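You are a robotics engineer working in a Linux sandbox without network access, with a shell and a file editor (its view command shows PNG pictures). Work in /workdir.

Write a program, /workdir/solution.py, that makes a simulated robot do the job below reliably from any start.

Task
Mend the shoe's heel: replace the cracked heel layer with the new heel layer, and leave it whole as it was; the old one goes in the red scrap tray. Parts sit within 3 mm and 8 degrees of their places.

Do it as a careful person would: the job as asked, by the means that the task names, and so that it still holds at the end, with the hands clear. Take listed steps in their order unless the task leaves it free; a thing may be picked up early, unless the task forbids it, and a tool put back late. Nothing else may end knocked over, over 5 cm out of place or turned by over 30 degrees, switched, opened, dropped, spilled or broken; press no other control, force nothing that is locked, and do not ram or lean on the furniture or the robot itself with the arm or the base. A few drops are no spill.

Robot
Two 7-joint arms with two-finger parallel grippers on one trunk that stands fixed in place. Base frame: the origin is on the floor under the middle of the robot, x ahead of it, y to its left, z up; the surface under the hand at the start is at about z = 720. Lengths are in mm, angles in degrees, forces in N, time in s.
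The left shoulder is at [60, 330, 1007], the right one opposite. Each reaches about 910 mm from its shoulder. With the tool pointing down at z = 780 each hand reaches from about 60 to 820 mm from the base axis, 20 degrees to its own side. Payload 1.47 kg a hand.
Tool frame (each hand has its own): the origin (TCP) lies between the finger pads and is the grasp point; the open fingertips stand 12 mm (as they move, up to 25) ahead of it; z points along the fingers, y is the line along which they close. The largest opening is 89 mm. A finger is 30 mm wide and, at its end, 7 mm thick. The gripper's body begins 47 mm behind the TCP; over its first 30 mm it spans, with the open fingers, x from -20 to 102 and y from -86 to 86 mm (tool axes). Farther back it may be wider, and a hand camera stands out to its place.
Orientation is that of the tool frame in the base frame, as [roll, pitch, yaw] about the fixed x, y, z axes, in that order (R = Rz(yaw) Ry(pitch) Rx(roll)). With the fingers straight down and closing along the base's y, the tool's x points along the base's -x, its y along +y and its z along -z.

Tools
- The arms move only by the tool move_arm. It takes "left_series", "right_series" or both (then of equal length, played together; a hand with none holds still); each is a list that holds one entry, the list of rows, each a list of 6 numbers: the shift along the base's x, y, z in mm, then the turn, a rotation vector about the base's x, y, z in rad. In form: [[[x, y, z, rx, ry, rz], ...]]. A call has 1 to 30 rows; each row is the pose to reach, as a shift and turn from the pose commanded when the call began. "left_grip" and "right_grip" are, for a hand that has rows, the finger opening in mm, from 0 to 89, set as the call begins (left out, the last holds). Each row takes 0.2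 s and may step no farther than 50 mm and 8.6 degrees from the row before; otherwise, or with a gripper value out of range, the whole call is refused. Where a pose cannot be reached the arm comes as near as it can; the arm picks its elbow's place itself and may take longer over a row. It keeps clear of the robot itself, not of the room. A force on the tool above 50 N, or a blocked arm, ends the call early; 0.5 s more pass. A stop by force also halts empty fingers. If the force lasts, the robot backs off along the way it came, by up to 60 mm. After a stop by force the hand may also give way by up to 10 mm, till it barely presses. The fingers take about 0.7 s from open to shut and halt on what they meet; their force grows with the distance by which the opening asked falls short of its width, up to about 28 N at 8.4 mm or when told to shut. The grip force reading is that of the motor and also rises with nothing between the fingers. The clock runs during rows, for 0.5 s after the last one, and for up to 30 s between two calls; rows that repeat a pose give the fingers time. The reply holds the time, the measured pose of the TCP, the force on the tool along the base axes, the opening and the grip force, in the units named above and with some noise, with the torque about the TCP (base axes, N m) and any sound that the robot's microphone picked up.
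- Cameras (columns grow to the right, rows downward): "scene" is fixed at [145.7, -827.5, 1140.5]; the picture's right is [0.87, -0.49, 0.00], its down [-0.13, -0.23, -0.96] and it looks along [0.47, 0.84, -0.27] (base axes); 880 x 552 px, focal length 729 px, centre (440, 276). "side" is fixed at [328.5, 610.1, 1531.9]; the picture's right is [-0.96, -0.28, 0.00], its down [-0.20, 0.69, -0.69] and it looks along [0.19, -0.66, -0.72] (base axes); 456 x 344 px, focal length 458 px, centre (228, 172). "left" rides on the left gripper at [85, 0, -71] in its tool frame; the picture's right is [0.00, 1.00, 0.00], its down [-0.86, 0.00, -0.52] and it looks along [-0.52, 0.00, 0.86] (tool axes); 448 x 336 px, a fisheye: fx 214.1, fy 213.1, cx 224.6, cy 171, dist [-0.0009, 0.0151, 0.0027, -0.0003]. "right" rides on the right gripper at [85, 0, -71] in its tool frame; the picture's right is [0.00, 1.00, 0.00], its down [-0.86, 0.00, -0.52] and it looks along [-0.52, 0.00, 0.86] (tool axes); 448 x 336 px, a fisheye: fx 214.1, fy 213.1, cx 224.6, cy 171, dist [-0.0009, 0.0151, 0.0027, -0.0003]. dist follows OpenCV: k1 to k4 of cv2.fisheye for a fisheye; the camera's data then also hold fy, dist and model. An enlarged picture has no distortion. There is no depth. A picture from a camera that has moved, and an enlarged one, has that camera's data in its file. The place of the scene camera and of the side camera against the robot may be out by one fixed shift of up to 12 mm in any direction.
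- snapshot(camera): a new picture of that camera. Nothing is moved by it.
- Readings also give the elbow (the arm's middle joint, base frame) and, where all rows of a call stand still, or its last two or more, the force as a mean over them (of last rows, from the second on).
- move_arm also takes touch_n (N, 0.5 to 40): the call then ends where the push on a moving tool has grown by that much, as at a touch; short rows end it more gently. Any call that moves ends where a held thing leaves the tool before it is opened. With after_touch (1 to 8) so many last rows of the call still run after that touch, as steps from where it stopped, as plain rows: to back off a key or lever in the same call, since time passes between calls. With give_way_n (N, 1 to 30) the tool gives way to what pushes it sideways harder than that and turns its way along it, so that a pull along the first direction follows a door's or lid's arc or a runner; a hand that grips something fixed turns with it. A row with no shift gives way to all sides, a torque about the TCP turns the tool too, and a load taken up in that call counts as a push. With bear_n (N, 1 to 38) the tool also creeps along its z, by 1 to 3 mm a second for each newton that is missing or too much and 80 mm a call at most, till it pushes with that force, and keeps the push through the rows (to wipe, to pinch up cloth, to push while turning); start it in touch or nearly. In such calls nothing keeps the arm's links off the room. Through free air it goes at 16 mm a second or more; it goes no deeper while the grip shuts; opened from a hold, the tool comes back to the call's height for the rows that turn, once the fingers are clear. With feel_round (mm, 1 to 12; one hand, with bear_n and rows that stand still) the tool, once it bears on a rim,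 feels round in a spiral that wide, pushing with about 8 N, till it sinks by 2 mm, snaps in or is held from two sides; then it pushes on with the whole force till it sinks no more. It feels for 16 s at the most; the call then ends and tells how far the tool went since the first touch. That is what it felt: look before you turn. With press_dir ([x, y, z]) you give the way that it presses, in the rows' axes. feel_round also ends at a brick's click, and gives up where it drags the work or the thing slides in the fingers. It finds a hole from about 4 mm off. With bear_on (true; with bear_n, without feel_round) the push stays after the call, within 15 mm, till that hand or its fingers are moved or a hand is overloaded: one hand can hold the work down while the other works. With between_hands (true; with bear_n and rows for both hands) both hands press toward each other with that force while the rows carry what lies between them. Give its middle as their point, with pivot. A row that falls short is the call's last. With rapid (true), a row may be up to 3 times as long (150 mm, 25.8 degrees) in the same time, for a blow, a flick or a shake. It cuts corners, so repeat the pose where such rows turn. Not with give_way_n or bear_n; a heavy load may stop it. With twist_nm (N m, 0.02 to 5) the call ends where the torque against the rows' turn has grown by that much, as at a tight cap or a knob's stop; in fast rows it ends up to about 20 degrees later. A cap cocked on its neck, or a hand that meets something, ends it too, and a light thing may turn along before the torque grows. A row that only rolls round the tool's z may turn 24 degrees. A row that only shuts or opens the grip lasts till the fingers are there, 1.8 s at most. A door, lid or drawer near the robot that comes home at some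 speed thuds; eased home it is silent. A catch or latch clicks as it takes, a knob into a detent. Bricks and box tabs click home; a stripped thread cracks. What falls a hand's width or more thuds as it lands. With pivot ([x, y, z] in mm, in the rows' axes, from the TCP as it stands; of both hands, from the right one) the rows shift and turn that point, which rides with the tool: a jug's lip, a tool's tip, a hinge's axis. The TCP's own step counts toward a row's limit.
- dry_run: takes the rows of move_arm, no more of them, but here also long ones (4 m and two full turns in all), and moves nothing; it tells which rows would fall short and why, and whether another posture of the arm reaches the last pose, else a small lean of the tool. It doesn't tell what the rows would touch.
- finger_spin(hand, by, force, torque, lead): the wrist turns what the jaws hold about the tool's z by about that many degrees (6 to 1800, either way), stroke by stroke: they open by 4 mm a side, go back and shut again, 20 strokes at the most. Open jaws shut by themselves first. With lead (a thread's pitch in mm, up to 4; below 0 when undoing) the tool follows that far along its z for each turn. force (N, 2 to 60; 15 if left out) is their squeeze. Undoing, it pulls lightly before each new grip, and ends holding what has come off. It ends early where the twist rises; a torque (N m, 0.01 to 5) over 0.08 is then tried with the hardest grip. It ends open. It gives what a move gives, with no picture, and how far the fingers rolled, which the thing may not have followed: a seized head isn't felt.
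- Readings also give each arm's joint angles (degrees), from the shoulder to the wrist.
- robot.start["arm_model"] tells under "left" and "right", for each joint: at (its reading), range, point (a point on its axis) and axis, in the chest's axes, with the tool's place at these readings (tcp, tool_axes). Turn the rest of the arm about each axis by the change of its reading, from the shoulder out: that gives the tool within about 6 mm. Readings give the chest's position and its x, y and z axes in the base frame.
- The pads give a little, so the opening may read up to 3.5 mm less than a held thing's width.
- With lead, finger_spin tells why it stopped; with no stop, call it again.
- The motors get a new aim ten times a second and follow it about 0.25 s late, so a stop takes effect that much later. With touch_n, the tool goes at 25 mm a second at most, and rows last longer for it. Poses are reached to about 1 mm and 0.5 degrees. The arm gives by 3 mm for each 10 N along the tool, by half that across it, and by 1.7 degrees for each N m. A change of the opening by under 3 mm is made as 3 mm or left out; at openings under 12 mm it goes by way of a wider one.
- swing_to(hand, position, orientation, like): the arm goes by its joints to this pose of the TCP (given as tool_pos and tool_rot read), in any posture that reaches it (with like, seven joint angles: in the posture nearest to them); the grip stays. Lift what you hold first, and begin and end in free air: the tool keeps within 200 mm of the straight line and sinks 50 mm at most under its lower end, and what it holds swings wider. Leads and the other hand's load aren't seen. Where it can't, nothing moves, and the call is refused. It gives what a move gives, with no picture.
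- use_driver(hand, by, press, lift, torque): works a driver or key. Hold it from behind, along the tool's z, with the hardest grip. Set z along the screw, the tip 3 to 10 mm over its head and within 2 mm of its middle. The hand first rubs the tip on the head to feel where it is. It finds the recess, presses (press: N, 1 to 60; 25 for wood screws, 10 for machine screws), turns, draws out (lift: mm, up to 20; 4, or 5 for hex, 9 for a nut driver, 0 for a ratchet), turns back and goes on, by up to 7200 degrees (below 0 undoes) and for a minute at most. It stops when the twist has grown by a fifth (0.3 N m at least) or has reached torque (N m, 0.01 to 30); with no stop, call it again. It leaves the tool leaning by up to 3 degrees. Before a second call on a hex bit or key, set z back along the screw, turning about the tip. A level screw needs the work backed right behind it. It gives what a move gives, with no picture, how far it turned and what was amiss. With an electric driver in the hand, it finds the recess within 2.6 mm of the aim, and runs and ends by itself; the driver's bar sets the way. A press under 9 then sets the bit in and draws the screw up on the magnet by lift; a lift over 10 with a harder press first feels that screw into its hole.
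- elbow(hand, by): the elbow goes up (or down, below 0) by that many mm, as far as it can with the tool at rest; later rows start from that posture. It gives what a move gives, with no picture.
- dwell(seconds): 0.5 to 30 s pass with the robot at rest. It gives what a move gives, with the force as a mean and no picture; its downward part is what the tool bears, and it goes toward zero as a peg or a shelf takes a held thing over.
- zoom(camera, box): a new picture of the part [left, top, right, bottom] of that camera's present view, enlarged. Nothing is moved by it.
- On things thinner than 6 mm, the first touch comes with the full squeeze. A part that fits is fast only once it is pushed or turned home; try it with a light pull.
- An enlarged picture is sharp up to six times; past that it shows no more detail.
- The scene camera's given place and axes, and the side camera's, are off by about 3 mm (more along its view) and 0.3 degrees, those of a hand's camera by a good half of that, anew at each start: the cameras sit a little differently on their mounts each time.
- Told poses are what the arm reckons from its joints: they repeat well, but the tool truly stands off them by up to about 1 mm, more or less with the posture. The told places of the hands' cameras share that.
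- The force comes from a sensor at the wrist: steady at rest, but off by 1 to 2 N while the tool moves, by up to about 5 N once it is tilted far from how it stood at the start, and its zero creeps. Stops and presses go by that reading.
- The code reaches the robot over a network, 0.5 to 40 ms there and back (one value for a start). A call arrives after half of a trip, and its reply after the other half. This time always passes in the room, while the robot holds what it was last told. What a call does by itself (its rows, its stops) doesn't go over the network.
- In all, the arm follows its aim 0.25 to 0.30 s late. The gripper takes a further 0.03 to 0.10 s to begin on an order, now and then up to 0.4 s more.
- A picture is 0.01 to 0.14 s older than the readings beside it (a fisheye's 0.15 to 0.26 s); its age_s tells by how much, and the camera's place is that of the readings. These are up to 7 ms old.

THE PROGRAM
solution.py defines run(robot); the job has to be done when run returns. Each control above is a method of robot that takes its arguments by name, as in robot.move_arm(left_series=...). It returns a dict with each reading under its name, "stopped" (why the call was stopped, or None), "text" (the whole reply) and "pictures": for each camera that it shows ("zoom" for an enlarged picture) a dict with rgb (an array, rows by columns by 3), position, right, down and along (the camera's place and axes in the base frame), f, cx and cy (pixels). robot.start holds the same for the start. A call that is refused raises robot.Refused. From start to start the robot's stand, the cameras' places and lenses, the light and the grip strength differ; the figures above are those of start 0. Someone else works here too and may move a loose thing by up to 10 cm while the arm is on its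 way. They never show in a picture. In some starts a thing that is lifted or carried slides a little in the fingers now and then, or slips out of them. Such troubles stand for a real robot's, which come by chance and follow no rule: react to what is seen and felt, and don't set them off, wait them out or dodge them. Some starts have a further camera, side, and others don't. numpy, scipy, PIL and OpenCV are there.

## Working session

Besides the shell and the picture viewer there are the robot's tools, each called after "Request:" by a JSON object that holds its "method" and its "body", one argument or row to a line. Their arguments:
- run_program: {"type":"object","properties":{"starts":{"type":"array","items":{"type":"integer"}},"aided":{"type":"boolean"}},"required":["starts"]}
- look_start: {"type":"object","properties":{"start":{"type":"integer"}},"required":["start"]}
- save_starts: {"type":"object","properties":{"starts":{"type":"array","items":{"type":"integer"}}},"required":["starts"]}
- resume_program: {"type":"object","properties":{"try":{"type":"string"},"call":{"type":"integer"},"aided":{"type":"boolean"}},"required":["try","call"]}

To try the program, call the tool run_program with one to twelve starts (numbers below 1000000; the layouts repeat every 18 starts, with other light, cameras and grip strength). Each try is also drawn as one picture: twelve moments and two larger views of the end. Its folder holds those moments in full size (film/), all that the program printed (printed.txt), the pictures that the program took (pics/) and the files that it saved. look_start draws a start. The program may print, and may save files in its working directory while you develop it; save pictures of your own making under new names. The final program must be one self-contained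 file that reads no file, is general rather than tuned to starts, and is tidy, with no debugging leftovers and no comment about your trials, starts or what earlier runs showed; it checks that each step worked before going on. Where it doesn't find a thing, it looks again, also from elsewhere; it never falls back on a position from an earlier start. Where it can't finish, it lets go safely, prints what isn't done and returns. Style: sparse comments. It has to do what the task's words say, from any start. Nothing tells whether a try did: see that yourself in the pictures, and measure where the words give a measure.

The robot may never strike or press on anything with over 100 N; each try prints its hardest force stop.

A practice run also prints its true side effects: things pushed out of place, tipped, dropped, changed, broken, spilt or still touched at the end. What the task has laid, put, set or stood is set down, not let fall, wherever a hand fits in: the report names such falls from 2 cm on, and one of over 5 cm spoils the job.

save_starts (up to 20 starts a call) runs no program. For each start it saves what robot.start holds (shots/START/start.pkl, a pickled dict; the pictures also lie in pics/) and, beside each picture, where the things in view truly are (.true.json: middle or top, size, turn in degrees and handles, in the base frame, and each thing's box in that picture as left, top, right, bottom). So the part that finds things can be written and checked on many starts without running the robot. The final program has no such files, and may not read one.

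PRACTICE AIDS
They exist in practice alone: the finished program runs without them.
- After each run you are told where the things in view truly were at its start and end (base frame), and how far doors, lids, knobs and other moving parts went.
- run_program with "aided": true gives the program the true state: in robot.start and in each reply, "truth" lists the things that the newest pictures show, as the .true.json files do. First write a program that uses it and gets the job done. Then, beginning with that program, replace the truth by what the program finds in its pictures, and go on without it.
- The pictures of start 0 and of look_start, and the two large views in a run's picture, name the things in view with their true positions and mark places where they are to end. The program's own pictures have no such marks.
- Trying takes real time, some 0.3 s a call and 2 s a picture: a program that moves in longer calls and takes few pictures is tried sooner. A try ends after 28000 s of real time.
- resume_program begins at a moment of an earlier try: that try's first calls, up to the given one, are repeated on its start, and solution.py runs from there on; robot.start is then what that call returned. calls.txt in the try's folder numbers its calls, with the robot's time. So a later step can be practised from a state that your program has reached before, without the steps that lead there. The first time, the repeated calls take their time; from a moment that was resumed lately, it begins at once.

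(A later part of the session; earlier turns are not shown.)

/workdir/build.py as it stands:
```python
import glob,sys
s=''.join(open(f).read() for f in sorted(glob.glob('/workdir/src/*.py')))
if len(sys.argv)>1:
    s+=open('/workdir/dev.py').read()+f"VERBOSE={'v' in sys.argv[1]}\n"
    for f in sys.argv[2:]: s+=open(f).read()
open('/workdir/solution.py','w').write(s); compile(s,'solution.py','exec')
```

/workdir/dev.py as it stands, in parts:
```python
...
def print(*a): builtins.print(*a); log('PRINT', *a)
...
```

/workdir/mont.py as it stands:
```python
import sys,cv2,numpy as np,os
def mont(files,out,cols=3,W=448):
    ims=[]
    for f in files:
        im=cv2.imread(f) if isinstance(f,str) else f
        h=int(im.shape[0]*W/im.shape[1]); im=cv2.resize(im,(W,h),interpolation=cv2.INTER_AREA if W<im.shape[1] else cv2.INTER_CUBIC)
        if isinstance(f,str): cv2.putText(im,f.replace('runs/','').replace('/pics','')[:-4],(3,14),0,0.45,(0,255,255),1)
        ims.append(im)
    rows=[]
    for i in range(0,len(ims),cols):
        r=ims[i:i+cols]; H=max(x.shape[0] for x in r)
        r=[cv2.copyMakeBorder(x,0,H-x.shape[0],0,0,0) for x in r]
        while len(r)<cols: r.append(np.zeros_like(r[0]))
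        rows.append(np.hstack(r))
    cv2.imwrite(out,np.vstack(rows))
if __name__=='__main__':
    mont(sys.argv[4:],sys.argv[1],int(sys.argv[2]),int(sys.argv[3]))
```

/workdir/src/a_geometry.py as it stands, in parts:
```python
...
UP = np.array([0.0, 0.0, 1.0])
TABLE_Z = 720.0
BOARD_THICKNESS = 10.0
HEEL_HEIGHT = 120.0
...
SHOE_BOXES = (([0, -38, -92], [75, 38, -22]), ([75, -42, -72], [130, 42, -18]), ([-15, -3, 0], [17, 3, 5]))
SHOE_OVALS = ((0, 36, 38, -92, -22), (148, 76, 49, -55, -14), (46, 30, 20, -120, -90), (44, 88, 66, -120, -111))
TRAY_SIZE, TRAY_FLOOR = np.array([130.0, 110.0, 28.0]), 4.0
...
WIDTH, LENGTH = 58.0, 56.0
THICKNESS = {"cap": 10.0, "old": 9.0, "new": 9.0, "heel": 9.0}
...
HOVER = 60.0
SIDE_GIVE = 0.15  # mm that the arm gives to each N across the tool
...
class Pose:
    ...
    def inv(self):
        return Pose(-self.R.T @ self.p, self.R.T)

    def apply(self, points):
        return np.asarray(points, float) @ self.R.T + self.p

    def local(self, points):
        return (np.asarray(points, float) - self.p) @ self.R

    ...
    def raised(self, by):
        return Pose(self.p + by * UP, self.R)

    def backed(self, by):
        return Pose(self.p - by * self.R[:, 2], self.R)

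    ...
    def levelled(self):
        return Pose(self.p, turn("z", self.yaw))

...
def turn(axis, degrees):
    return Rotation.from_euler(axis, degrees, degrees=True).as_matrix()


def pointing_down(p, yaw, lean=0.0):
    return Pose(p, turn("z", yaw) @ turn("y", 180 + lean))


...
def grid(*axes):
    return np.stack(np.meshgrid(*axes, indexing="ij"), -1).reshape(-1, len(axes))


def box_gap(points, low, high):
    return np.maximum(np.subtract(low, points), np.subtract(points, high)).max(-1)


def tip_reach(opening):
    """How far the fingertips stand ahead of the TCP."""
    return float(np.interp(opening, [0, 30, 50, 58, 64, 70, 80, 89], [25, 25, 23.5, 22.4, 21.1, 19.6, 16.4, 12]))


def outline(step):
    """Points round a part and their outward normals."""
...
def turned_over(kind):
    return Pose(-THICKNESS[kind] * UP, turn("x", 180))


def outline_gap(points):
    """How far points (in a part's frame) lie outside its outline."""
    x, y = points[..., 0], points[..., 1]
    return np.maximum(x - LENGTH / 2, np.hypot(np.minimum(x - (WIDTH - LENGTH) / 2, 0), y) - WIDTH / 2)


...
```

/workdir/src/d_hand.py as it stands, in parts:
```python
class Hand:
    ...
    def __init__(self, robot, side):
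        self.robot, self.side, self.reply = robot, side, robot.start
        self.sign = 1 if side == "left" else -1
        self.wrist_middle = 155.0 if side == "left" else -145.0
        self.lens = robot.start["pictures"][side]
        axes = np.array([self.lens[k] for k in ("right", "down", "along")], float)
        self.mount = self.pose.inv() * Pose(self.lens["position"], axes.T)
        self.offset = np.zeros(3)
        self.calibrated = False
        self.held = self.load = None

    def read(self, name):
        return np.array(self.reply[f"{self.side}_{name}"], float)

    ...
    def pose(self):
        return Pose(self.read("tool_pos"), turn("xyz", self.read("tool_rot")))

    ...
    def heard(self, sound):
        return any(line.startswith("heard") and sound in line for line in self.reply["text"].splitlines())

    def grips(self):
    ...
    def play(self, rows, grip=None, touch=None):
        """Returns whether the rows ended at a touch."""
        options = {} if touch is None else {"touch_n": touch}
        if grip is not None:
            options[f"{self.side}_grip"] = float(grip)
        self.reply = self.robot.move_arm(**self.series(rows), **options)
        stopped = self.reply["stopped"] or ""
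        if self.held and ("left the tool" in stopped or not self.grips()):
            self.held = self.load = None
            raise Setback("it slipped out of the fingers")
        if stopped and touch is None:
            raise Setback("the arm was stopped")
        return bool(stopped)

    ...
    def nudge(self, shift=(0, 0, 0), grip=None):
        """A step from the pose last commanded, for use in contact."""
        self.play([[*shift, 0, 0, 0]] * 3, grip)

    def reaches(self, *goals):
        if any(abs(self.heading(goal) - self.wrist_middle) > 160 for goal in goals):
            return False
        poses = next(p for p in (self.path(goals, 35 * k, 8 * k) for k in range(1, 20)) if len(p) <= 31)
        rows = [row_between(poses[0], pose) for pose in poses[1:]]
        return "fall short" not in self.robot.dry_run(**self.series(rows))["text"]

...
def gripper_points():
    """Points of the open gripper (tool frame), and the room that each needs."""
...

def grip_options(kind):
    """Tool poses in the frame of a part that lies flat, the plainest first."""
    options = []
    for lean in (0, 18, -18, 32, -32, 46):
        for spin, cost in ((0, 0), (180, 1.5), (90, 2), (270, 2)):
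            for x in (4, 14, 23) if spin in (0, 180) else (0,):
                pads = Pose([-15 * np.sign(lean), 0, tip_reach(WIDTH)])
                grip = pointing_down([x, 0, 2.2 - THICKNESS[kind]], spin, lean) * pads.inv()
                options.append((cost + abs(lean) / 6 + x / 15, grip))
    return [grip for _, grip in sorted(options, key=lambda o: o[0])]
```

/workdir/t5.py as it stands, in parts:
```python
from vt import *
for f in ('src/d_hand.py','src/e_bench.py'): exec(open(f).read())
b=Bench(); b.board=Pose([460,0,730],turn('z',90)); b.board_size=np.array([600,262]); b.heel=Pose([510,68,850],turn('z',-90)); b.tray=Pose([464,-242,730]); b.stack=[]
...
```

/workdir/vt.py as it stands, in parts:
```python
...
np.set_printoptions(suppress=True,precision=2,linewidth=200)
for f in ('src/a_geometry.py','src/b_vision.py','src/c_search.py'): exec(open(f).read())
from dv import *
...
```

```bash
cd /workdir; mkdir -p bak && python3 build.py && cp solution.py bak/v1.py; for s in 1 12; do awk '/^pick_up.*left cap/{c++} c>=2' runs/015_start$s/log.txt | head -22 | cut -c1-125; echo; done; for s in 9 13; do grep -B6 -A22 'slipped' runs/015_start$s/log.txt | cut -c1-150; echo; done
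```

```text
pick_up #95 t140.3 left cap [ 4.   0.  14.6]
  fit cap #98 ag 0.94 [400.1 217.1 741.2] yaw -90.5 tilt 0.0 ERR [0.1 0.1 1.2] 0.5 truetilt 0 gap [0.5 2.1 5.9 6.6] 0.1s
  fit cap #101 ag 0.92 [400.  217.4 740.6] yaw -90.5 tilt 0.0 ERR [-0.   0.4  0.6] 0.5 truetilt 0 gap [0.4 2.4 6.  6.6] 0.2s
fit_on #104 t157.8 left
  fit cap #105 ag 0.93 [400.1 218.5 800.5] yaw -90.3 tilt 0.2 ERR [ 0.1 -0.5  0.5] -0.3 truetilt 0 gap [0.8 2.9 6.4 6.8] 0.1s
  fit new #107 ag 0.93 [509.5 116.5 859.7] yaw -90.1 tilt 0.0 ERR [-0.5 -0.5  0.7] -0.1 truetilt 0 gap [5.3 3.8 0.5 2.1] 0.1s
  fit cap #109 ag 0.93 [509.6 116.1 886.3] yaw -89.9 tilt 0.2 ERR [ 0.6 -0.9  0.3] 0.1 truetilt 1 gap [1.  3.2 6.5 6.9] 0.1s
   #111 t167.4 l [509.8 112.5 887.6] F [0.8 0.3 0.2] w 58.0 27.4 [] stopped in row 7 (left hand): the force on the tool chang
  fit cap #113 ag 0.92 [509.1 116.3 880.9] yaw -90.0 tilt 0.3 ERR [ 0.1 -0.7  0.9] 0.0 truetilt 0 gap [1.  3.2 6.4 6.9] 0.1s
   #115 t171.9 l [510.2 110.  889.3] F [ 0.3 -0.2  0.6] w 58.0 28.2 [] stopped in row 6 (left hand): the force on the tool ch
  fit cap #117 ag 0.93 [509.8 114.9 880.8] yaw -90.5 tilt 0.3 ERR [-0.2 -0.1  0.8] 0.5 truetilt 1 gap [1.  3.2 6.5 6.9] 0.1s
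   #119 t176.5 l [509.7 113.  887.1] F [ 0.7 -0.2 -0.3] w 58.0 27.6 [] stopped in row 7 (left hand): the force on the tool ch
  fit cap #121 ag 0.92 [509.7 117.6 881. ] yaw -90.1 tilt 0.4 ERR [ 0.7 -0.4  1. ] -0.1 truetilt 0 gap [1.  3.2 6.4 6.9] 0.1s
   #123 t180.9 l [510.6 111.9 888.4] F [0.2 0.1 0.3] w 58.0 28.0 [] stopped in row 6 (left hand): the force on the tool chang
  fit cap #125 ag 0.92 [510.3 116.5 880.8] yaw -89.3 tilt 0.6 ERR [ 0.3 -0.5  0.8] 0.7 truetilt 1 gap [1.  3.2 6.5 6.9] 0.1s
   #127 t185.4 l [508.5 111.5 889.1] F [ 0.2 -0.1  0.8] w 58.0 28.7 [] stopped in row 6 (left hand): the force on the tool ch
  fit cap #129 ag 0.93 [508.7 116.3 881.4] yaw -90.9 tilt 0.4 ERR [-0.3 -0.7  0.4] 0.1 truetilt 1 gap [0.9 3.1 6.5 6.9] 0.1s
   #131 t189.8 l [509.2 109.1 889.2] F [ 0.3 -0.1  0.6] w 58.0 27.7 [] stopped in row 6 (left hand): the force on the tool ch
  fit cap #133 ag 0.93 [509.1 114.  880.4] yaw -90.0 tilt 0.1 ERR [ 0.1 -1.   0.4] 0.0 truetilt 0 gap [1.1 3.2 6.5 6.9] 0.1s
   #135 t194.6 l [509.8 113.6 888.1] F [ 0.7 -0.6  0.7] w 58.0 27.8 [] stopped in row 7 (left hand): the force on the tool ch
  fit cap #137 ag 0.93 [509.7 118.3 880.1] yaw -90.6 tilt 0.4 ERR [ 0.7 -0.7  0.1] -0.6 truetilt 0 gap [1.4 3.6 6.8 7.1] 0.1s
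   #139 t199.0 l [510.6 110.7 889.2] F [0.3 0.  0.4] w 58.0 28.1 [] stopped in row 6 (left hand): the force on the tool chang

pick_up #96 t138.8 left cap [ 4.   0.  14.6]
  fit cap #99 ag 0.94 [352.5 162.  740.5] yaw -90.0 tilt 0.0 ERR [-0.5  0.   0.5] 0.0 truetilt 0 gap [0.4 2.1 5.8 6.5] 0.1s
  fit cap #102 ag 0.92 [352.6 162.3 740.5] yaw -89.9 tilt 0.0 ERR [-0.4  0.3  0.5] 0.1 truetilt 0 gap [0.3 2.4 6.  6.5] 0.2s
fit_on #105 t156.0 left
  fit cap #106 ag 0.93 [351.4 162.  799.2] yaw -91.1 tilt 0.8 ERR [-0.6 -0.   0.2] -1.1 truetilt 0 gap [0.8 2.9 6.2 6.6] 0.2s
  fit new #108 ag 0.95 [459.4  68.  859.2] yaw -88.7 tilt 0.0 ERR [-0.6  0.   0.2] 0.3 truetilt 0 gap [5.6 4.  0.4 2.3] 0.1s
  fit cap #110 ag 0.92 [459.2  67.1 887. ] yaw -88.7 tilt 0.3 ERR [ 0.2  0.1 -0. ] -0.7 truetilt 1 gap [1.  3.2 6.4 6.8] 0.1s
   #112 t165.6 l [459.8  64.3 886.8] F [ 0.3 -0.9 -1.3] w 58.1 25.8 [] stopped in row 7 (left hand): the force on the tool ch
  fit cap #114 ag 0.92 [459.3  68.5 881.7] yaw -88.1 tilt 0.5 ERR [-0.7  0.5  0.7] -0.1 truetilt 1 gap [0.7 2.9 6.2 6.7] 0.1s
   #116 t170.2 l [460.   62.1 889.1] F [ 0.  -0.4  0.5] w 58.1 25.9 [] stopped in row 6 (left hand): the force on the tool ch
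  fit cap #118 ag 0.93 [459.4  66.2 879.5] yaw -88.6 tilt 0.3 ERR [0.4 0.2 0.5] 0.4 truetilt 0 gap [0.7 2.9 6.2 6.7] 0.1s
   #120 t174.6 l [460.   65.6 889.1] F [ 0.1 -0.4  0.7] w 58.1 25.8 [] stopped in row 6 (left hand): the force on the tool ch
  fit cap #122 ag 0.92 [459.4  69.4 879.9] yaw -88.6 tilt 0.1 ERR [-0.6  0.4 -0.1] 0.4 truetilt 0 gap [0.8 3.  6.3 6.7] 0.1s
   #124 t178.9 l [460.7  63.7 887.8] F [0.1 0.  0.1] w 58.1 26.2 [] stopped in row 6 (left hand): the force on the tool chang
  fit cap #126 ag 0.93 [460.1  67.4 880.2] yaw -88.5 tilt 0.2 ERR [-0.9 -0.6  0.2] 0.5 truetilt 1 gap [0.8 2.9 6.3 6.7] 0.2s
   #128 t183.3 l [458.5  63.8 888.8] F [ 0.3 -0.3  0.6] w 58.1 25.9 [] stopped in row 6 (left hand): the force on the tool ch
  fit cap #130 ag 0.92 [458.8  68.3 880.4] yaw -89.0 tilt 0.2 ERR [-0.2  0.3  0.4] -0.0 truetilt 0 gap [0.8 2.9 6.2 6.7] 0.1s
   #132 t187.8 l [459.9  61.2 889. ] F [ 0.3 -0.1  0.4] w 58.1 25.6 [] stopped in row 6 (left hand): the force on the tool ch
  fit cap #134 ag 0.94 [459.1  65.2 880.5] yaw -88.9 tilt 0.6 ERR [0.1 0.2 0.5] 0.1 truetilt 1 gap [0.9 3.1 6.3 6.7] 0.1s
   #136 t192.4 l [460.   66.  888.9] F [0.  0.  0.6] w 58.1 26.5 [] stopped in row 6 (left hand): the force on the tool chang
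  fit cap #138 ag 0.93 [459.3  69.8 879.6] yaw -88.3 tilt 0.5 ERR [-0.7 -0.2  0.6] -0.3 truetilt 1 gap [1.2 3.4 6.5 6.9] 0.1s
   #140 t196.7 l [461.1  62.4 888.7] F [ 0.2 -0.3  0.6] w 58.1 26.0 [] stopped in row 6 (left hand): the force on the tool ch

let_go #88 t129.3 left
  fit new #91 ag 0.95 [460.3  67.6 858.9] yaw -90.2 tilt 0.0 ERR [ 0.3  0.6 -0.1] -0.2 truetilt 0 gap [5.7 4.2 0.2 2. ] 0.2s
pick_up #92 t132.8 left cap [ 4.   0.  14.6]
  fit cap #95 ag 0.93 [348.4 171.5 740.5] yaw -90.6 tilt 0.0 ERR [-0.6  0.5  0.5] -0.6 truetilt 0 gap [0.5 2.  5.7 6.4] 0.1s
  fit cap #98 ag 0.92 [348.1 171.6 740. ] yaw -90.6 tilt 0.0 ERR [-0.9  0.6 -0. ] -0.6 truetilt 0 gap [0.3 2.5 6.  6.6] 0.2s
   #101 t149.5 l [347.7 167.7 813. ] F [-0.2  0.2  0.2] w 45.2 0.1 [] stopped in row 10 (left hand): the held thing left the tool; the commanded 
PRINT heel cap: it slipped out of the fingers; trying again
recover #101 t149.5 cap
search #102 t151.1 cap  
  fit cap #107 ag 0.94 [342.7 123.7 741.1] yaw -112.1 tilt 0.0 ERR [-0.3  0.7  1.1] -0.1 truetilt 0 gap [0.5 1.8 5.7 6.4] 0.1s
pick_up #108 t154.2 left cap [ 4.   0.  14.6]
  fit cap #111 ag 0.94 [342.8 123.  740.4] yaw -112.1 tilt 0.0 ERR [-0.2 -0.   0.4] -0.1 truetilt 0 gap [0.3 2.1 5.7 6.4] 0.1s
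PRINT heel cap: the fingers have no room there; trying again
recover #111 t161.6 cap
pick_up #114 t166.6 right cap [-0.  -0.  14.6]
  fit cap #117 ag 0.85 [341.8 124.2 740.7] yaw -112.1 tilt 0.0 ERR [-1.2  1.2  0.7] -0.1 truetilt 0 gap [0.5 2.5 6.2 6.7] 0.1s
  fit cap #120 ag 0.85 [342.3 124.  740.2] yaw -112.8 tilt 0.0 ERR [-0.7  1.   0.2] -0.8 truetilt 0 gap [1.3 3.5 6.8 7.1] 0.2s
  fit cap #120 ag 0.85 [342.4 124.  740. ] yaw -112.7 tilt 0.4 ERR [-0.6  1.   0. ] -0.7 truetilt 0 gap [1.3 3.5 6.8 7.1] 0.1s
  fit cap #120 ag 0.85 [342.4 124.  740. ] yaw -112.7 tilt 0.4 ERR [-0.6  1.  -0. ] -0.7 truetilt 0 gap [1.3 3.5 6.8 7.1] 0.4s
fit_on #123 t186.0 right
  fit cap #124 ag 0.84 [342.6 124.3 800.5] yaw -113.2 tilt 0.4 ERR [-1.4  1.3  0.5] -0.2 truetilt 0 gap [1.6 3.8 7.  7.3] 0.1s
  fit new #126 ag 0.88 [459.2  69.1 859.1] yaw -90.6 tilt 0.0 ERR [-0.8  2.1  0.1] -0.6 truetilt 0 gap [5.4 4.  0.6 1.7] 0.1s
  fit cap #128 ag 0.89 [460.2  69.7 885.8] yaw -90.0 tilt 1.2 ERR [-0.8  1.7 -0.2] -0.0 truetilt 1 gap [1.3 3.5 6.8 7.2] 0.1s
   #130 t195.9 r [458.9  67.8 884.8] F [ 0.3 -0.5  1.2] w 56.0 27.5 [] stopped in row 9 (right hand): the force on the tool changed by as much as 
let_go #130 t195.9 right
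  fit cap #133 ag 0.96 [459.1  69.4 871.3] yaw -90.9 tilt 0.0 ERR [-0.9  1.4  0.3] 0.1 truetilt 0 gap [0.5 2.3 6.1 6.7] 0.2s
press_cap #133 t199.2 right
touch_cap #133 t199.2 right
   #136 t206.8 r [460.6  69.  895.1] F [ 0.  -0.2  0.8] w 0.0 21.8 [] stopped in row 10 (right hand): the force on the tool changed by as much as

  fit new #79 ag 0.84 [439.4 201.  746.1] yaw -82.0 tilt 0.0 ERR [-0.6 -0.   0.1] 0.0 truetilt 0 gap [5.6 4.4 0.9 1.1] 0.2s
  fit new #79 ag 0.90 [439.4 200.6 745.4] yaw -82.0 tilt 0.9 ERR [-0.6 -0.4 -0.6] 0.0 truetilt 0 gap [5.6 4.4 0.9 1.2] 0.1s
  fit new #79 ag 0.90 [439.5 200.5 745.3] yaw -82.1 tilt 1.0 ERR [-0.5 -0.5 -0.7] -0.1 truetilt 0 gap [5.6 4.4 0.9 1.2] 0.5s
fit_on #82 t123.3 left
  fit new #83 ag 0.87 [439.5 199.9 807.7] yaw -82.7 tilt 1.0 ERR [-0.5 -0.1 -0.3] -0.7 truetilt 1 gap [5.6 4.4 0.9 1.2] 0.1s
   #84 t125.4 l [453.5  99.7 936.1] F [-0.1 -0.1  0. ] w 44.4 0.1 ['heard: thud'] stopped in row 7 (left hand): the held thing left the tool; the comm
PRINT new layer: it slipped out of the fingers; trying again
recover #84 t125.4 new
search #85 t127.2 new  
  fit new #89 ag 0.75 [357.8 247.5 737.1] yaw -147.9 tilt 0.0 ERR [-1.2 -0.5 -1.9] 0.1 truetilt 0 gap [6.  4.3 0.6 2.3] 0.1s
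  fit new #89 ag 0.86 [357.2 248.7 736.8] yaw -147.4 tilt 6.7 ERR [-1.8  0.7 -2.2] 0.6 truetilt 0 gap [6.  4.3 0.6 2.3] 0.1s
pick_up #90 t128.6 left new [14.   0.  15.6]
  fit new #93 ag 0.65 [358.8 248.4 737.1] yaw -143.4 tilt 6.7 ERR [-0.2  0.4 -1.9] 4.6 truetilt 0 gap [6.  4.4 0.4 2. ] 0.1s
  fit new #93 ag 0.94 [359.3 248.2 738.3] yaw -147.9 tilt 0.6 ERR [ 0.3  0.2 -0.7] 0.1 truetilt 0 gap [6.  4.4 0.4 2. ] 0.1s
  fit new #96 ag 0.88 [359.6 248.5 738.6] yaw -147.8 tilt 0.0 ERR [ 0.6  0.5 -0.4] 0.2 truetilt 0 gap [5.9 4.5 0.3 1.5] 0.1s
fit_on #99 t147.8 left
  fit new #100 ag 0.93 [360.2 248.4 800. ] yaw -147.7 tilt 0.5 ERR [ 1.2  0.4 -1. ] -0.7 truetilt 0 gap [5.9 4.4 0.3 1.5] 0.1s
  fit heel #102 ag 0.77 [459.5  67.  849.1] yaw -90.3 tilt 0.0 ERR [-0.5 -0.6 -0.9] -0.3 truetilt 0 gap [6.2 5.3 2.1 0.3] 0.1s
  fit new #104 ag 0.91 [459.1  66.3 885.6] yaw -90.0 tilt 0.4 ERR [-0.9  0.3 -0.4] 0.0 truetilt 0 gap [5.8 4.5 0.8 1.1] 0.1s
   #106 t157.5 l [459.2  52.8 887.6] F [ 0.  -0.1  0.4] w 58.0 22.5 [] stopped in row 6 (left hand): the force on the tool changed by as much as w
  fit new #108 ag 0.91 [459.1  66.6 879. ] yaw -90.1 tilt 0.2 ERR [-0.9  0.6 -1. ] -0.1 truetilt 1 gap [5.8 4.5 0.8 1.1] 0.2s
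   #110 t162.0 l [459.6  51.8 887.8] F [-0.1 -0.1  0.3] w 58.0 22.4 [] stopped in row 6 (left hand): the force on the tool changed by as much as w
  fit new #112 ag 0.92 [459.6  65.5 878.6] yaw -90.5 tilt 0.4 ERR [-0.4  0.5 -0.4] -0.5 truetilt 0 gap [5.9 4.5 0.5 1.4] 0.1s
   #114 t168.3 l [459.5  55.1 873.4] F [0.1 0.  0.1] w 58.0 22.6 [] stopped in row 15 (left hand): the force on the tool changed by as much as 
let_go #114 t168.3 left
  fit new #117 ag 0.95 [458.9  68.2 858.4] yaw -90.2 tilt 0.0 ERR [-1.1  0.2 -0.6] -0.2 truetilt 0 gap [5.9 4.4 0.2 1.8] 0.1s
pick_up #118 t171.7 left cap [ 4.   0.  14.6]
  fit cap #121 ag 0.93 [349.7 164.  740.3] yaw -89.9 tilt 0.0 ERR [-0.3 -0.   0.3] 0.1 truetilt 0 gap [0.3 2.  5.7 6.4] 0.1s
  fit cap #124 ag 0.91 [350.  164.6 740.2] yaw -89.9 tilt 0.0 ERR [0.  0.6 0.2] 0.1 truetilt 0 gap [0.3 2.5 6.1 6.6] 0.2s
```

```bash
cd /workdir && ls runs/015_start13/film | tr '\n' ' '; python3 - <<'E'
import glob,re
from mont import mont
import cv2
fs=[]
for r,lo,hi in (('015_start13',120,140),('015_start9',140,165)):
    c=[l.split() for l in open(f'runs/{r}/calls.txt') if l[0].isdigit()]
    n=[int(x[0]) for x in c if x[-1]=='snapshot' and lo<float(x[1])<hi]
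    print(n)
    ps=sorted(glob.glob(f'runs/{r}/pics/*_left.png'))+sorted(glob.glob(f'runs/{r}/pics/*_right.png'))
    print([p[-13:] for p in ps])
    fs+= [p for p in ps if int(p.split('/')[-1][:3])>80][:1]
mont(fs,'m.png',2,600)
E
```

```text
00_0s.png 01_20s.png 02_33s.png 03_53s.png 04_72s.png 05_94s.png 06_105s.png 07_127s.png 08_154s.png 09_182s.png 10_204s.png 11_233s.png [88]
['/000_left.png', '/001_left.png', '/002_left.png', '/004_left.png', '/005_left.png', '/041_left.png', '/107_left.png', '000_right.png', '075_right.png']
[106]
['/000_left.png', '/001_left.png', '/002_left.png', '/004_left.png', '/005_left.png', '/041_left.png', '/128_left.png', '000_right.png', '074_right.png']
```

View /workdir/m.png

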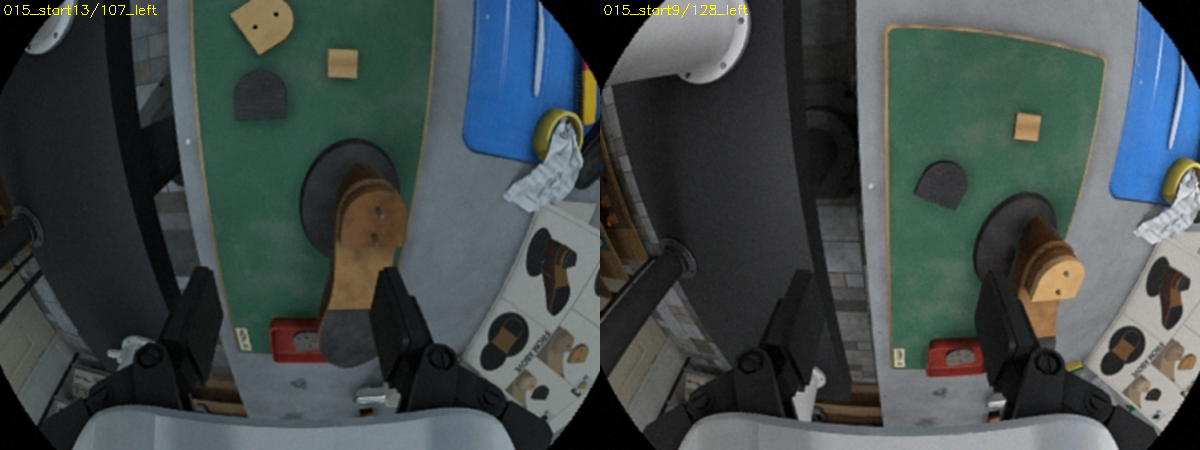

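```bash
cd /workdir && python3 - <<'E'
s=open('src/a_geometry.py').read()
s=s.replace('''def outline_gap(''','''def facing(kind, part, eye):
    """A part's frame laid in whichever of its two faces is turned to an eye."""
    return part if part.local(eye)[2] > -THICKNESS[kind] / 2 else part * turned_over(kind)


def middle(kind, part):
    return part.apply(-THICKNESS[kind] / 2 * UP)


def rim_points(kind):
    rim = outline(6.0)[0]
    return np.vstack([rim, rim - THICKNESS[kind] * UP])


def outline_gap(''')
open('src/a_geometry.py','w').write(s)

s=open('src/d_hand.py').read()
i=s.index('def grip_options(')
s=s[:i]+'''def grip_options(kind):
    """Tool poses in a part's frame, the plainest first. The fingers never reach past its far face."""
    options = []
    for lean in (0, 18, -18, 32, -32, 46, 56):
        for spin, cost in ((0, 0), (180, 1.5), (90, 2), (270, 2)):
            for x in (4, 14, 23) if spin in (0, 180) else (0,):
                corner = Pose([-15 * np.sign(lean), 0, tip_reach(WIDTH)])
                grip = pointing_down([x, 0, 2.2 - THICKNESS[kind]], spin, lean) * corner.inv()
                options.append((cost + abs(lean) / 6 + x / 15, grip))
    grips = [grip for _, grip in sorted(options, key=lambda o: o[0])]
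    return grips + [turned_over(kind) * grip for grip in grips]
'''
s=s.replace('''    def reaches(self''','''    def bear(self, at_rest, step, done):
        """Pushes (step below 0) or pulls along the vertical till done(force, height gained), giving way sideways.

        It ends with the load taken off; returns whether it was done before the arm's limit."""
        start, sent = self.pose.p, np.zeros(3)
        for count in range(40):
            force = self.force - at_rest
            finished = done(force[2], self.pose.p[2] - start[2])
            if finished or abs(force[2]) > 42:
                break
            shift = np.r_[SIDE_GIVE * force[:2], step if count else 0.0]
            self.nudge(shift)
            sent += shift
        if abs(force[2]) > 3:
            self.nudge(self.pose.p - start - sent)
        return finished

    def reaches(self''')
s=s.replace('''        stopped = self.reply["stopped"] or ""
''','''        self.sounds += [line for line in self.reply["text"].splitlines() if line.startswith("heard")]
        stopped = self.reply["stopped"] or ""
''')
s=s.replace('''        return any(line.startswith("heard") and sound in line for line in self.reply["text"].splitlines())
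''','''        return any(sound in line for line in self.sounds)
''')
s=s.replace('''        self.held = self.load = None

''','''        self.held = self.load = None
        self.sounds = []

''',1)
open('src/d_hand.py','w').write(s)

s=open('src/c_search.py').read()
open('src/c_search.py','w').write(s)
E
cat > src/e_bench.py <<'E'


class Bench:
    """What is known of the things on the table. The heel's frame lies in its bare top, x toward the toe."""

    def __init__(self):
        self.board = self.board_size = self.green = self.heel = self.tray = None
        self.floor = TABLE_Z + BOARD_THICKNESS
        self.stack = ["old", "cap"]
        self.loose = {}
        self.gripper, self.room = gripper_points()

    @property
    def stack_height(self):
        return sum(THICKNESS[kind] for kind in self.stack)

    @property
    def top_kind(self):
        return self.stack[-1] if self.stack else "heel"

    @property
    def top(self):
        return self.heel.raised(self.stack_height)

    @property
    def safe_z(self):
        return self.floor + HEEL_HEIGHT + 36

    def area(self, margin):
        corners = self.board.apply(grid([-0.5, 0.5], [-0.5, 0.5], [0]) * [*self.board_size, 0])[:, :2]
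        return corners.min(0) - margin, corners.max(0) + margin

    def over_heel(self, part):
        x, y, z = self.heel.local(part.p)
        return np.hypot(x, y) < 30 and z > -5

    def off_board(self, points):
        return (abs(self.board.local(points)[:, :2]) - self.board_size / 2 - BOARD_RIM).max(1)

    def off_tray(self, points):
        return (abs(self.tray.local(points)[:, :2]) - TRAY_SIZE[:2] / 2).max(1)

    def in_tray(self, kind, part):
        points = part.apply(rim_points(kind))
        return self.off_tray(points).max() < 3 and middle(kind, part)[2] < self.floor + TRAY_SIZE[2] - 6

    def ground(self, points):
        z = np.where(self.off_board(points) < 0, self.floor, self.floor - BOARD_THICKNESS)
        return z if self.tray is None else z + TRAY_FLOOR * (self.off_tray(points) < 0)

    def settled(self, kind, part):
        """A measured pose, made level and set right on the ground where it is nearly so."""
        for face in (Pose(np.zeros(3)), turned_over(kind)):
            if (part * face).tilt < 3:
                part = (part * face).levelled() * face
        points = part.apply(rim_points(kind) * [0.8, 0.8, 1])
        gap = (points[:, 2] - self.ground(points)).min()
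        return part.raised(-gap) if -5 < gap < 2.5 else part

    def gaps(self, points, without):
        """How far points are from everything but one part."""
        z = points[:, 2] - self.floor
        behind_board = np.maximum(self.area(80)[1][0] - points[:, 0], z - 120)
        gaps = [z + BOARD_THICKNESS, np.maximum(self.off_board(points), z), behind_board]
        if self.tray is not None:
            off = self.off_tray(points)
            gaps += [np.maximum(abs(off + 2) - 2, z - TRAY_SIZE[2]), np.maximum(off, z - TRAY_FLOOR)]
        p = self.heel.local(points)
        z = p[:, 2]
        gaps += [box_gap(p, *box) for box in SHOE_BOXES]
        for x, a, b, low, high in SHOE_OVALS:
            gaps.append(np.max([(np.hypot((p[:, 0] - x) / a, p[:, 1] / b) - 1) * min(a, b), low - z, z - high], 0))
        height = sum(THICKNESS[kind] for kind in self.stack if kind != without)
        gaps.append(np.max([outline_gap(p), z - height, -30 - z], 0))
        for kind, part in self.loose.items():
            if kind != without:
                p = part.local(points)
                gaps.append(np.max([outline_gap(p), p[:, 2], -THICKNESS[kind] - p[:, 2]], 0))
        return np.min(gaps, 0)

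    def fits(self, tool, kind, spare=0.0):
        """Whether the gripper has room at a pose and on its way there."""
        above = tool.backed(HOVER)
        poses = [tool, tool.backed(HOVER / 3), tool.backed(HOVER * 2 / 3), above, above.raised(40), above.raised(80)]
        room = self.room + spare * (self.room > 3)
        return tool.R[2, 2] < -0.3 and all((self.gaps(pose.apply(self.gripper), kind) > room).all() for pose in poses)

    def clear_height(self, tool):
        """The TCP's height at which a tool so turned passes over everything."""
        return tool.p[2] + self.safe_z - tool.apply(self.gripper)[:, 2].min()

    def detour(self, start, goal):
        """Points that lead a load past the shoe rather than over it."""
        a, b = self.heel.local(start.p), self.heel.local(goal.p)
        if max(a[0], b[0]) < 45 or np.hypot(*(a - b)[:2]) < 80:
            return []
        side = 100 * np.sign(self.heel.local(np.zeros(3))[1])
        return [self.heel.apply([min(end[0], 230), side, 0]) for end in (a, b) if end[1] / side < 0.9]

    def free_spots(self, kind, near):
        """A few places on the board with room round a part: near a point, and well away from the table's edge."""
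        low, high = self.area(-45)
        spots = grid(*[np.arange(a, b, 8.0) for a, b in zip(low, high)], [self.floor])
        cost = np.linalg.norm(spots[:, :2] - near[:2], axis=1) + 2 * np.maximum(low[0] + 60 - spots[:, 0], 0)
        ring = outline(12.0)[0] * 1.75 + 5 * UP
        found = []
        for spot in spots[np.argsort(cost)]:
            if all(np.linalg.norm(spot - other) > 45 for other in found) and self.gaps(spot + ring, kind).min() > 0:
                plain = Pose(spot + THICKNESS[kind] * UP, self.heel.R) * grip_options(kind)[0]
                if self.fits(plain, kind, spare=8):
                    found.append(spot)
            if len(found) == 5:
                break
        return found

    def resting_poses(self, kind, spots, posture):
        """Poses of a part at these spots: "flat", "on edge" (the straight one) or "upside down"."""
        lying = {"flat": Pose(THICKNESS[kind] * UP),
                 "on edge": Pose([THICKNESS[kind] / 2, 0, LENGTH / 2], turn("y", 90)),
                 "upside down": Pose(np.zeros(3), turn("x", 180))}[posture]
        spins = (0, 180, 90, 270) + ((45, 135, 225, 315) if posture == "on edge" else ())
        return [Pose(spot, turn("z", self.heel.yaw + spin)) * lying for spot in spots for spin in spins]

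    def tray_poses(self, kind):
        place = self.tray.p + (TRAY_FLOOR + THICKNESS[kind]) * UP
        spins = sorted(range(-180, 180, 15), key=lambda spin: abs(spin - 1))
        return [Pose(place, turn("z", self.heel.yaw + spin)) for spin in spins]

    def seat_poses(self, kind):
        return [self.top.raised(THICKNESS[kind])]
E
sed -i 's/^BOARD_THICKNESS = 10.0/BOARD_THICKNESS, BOARD_RIM = 10.0, 9.0/' src/a_geometry.py
sed -n 1,175p src/f_job.py > /dev/null; grep -n 'def \|# ' src/f_job.py
```

```text
4:    def __init__(self, robot):
11:    # Moving about
13:    def use(self, hand):
20:    def hand_for(self, point):
23:    def rest(self, hand):
28:    def way_to(self, hand, start, goal):
35:    def travel(self, hand, goal):
41:    def approach(self, hand, goal):
47:    def can_reach(self, hand, *tools):
54:    # Looking
56:    def views(self, near=None):
73:    def calibrate(self, hand):
91:    def inspect(self, hand, kind, guess, aside=8.0, deep=5.0, yaw=6.0, may_tilt=False):
109:    def search(self, kind, heights, near=None, may_tilt=False):
123:    def find_heel(self):
129:    def measure_heel(self, hand):
141:    def hover_over_heel(self, hand):
154:    def find_tray(self):
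161:    def locate(self, kind):
171:    def measure_load(self, hand):
186:    def touch_cap(self, hand):
195:    # Handling
197:    def choose_grip(self, kind, part, goals):
212:    def choose_goal(self, hand, kind, grip, goals, *tools_before):
221:    def reach_for(self, hand, kind, grip):
245:    def see_again(self, hand, kind):
259:    def pick_up(self, hand, kind, grip):
278:    def ease_off(self, hand, at_rest):
292:    def let_go(self, hand):
299:    def set_down(self, hand, goal):
314:    def set_aside(self, hand):
334:    def tray_goals(self):
339:    def scrap(self, hand):
361:    def seat_goals(self, kind):
364:    def fit_on(self, hand):
393:    def press_cap(self, hand):
411:    def transfer(self, kind, goals, put):
424:    def recover(self, kind):
435:    # The job
437:    def survey(self):
458:    def steps(self):
466:def run(robot):
```

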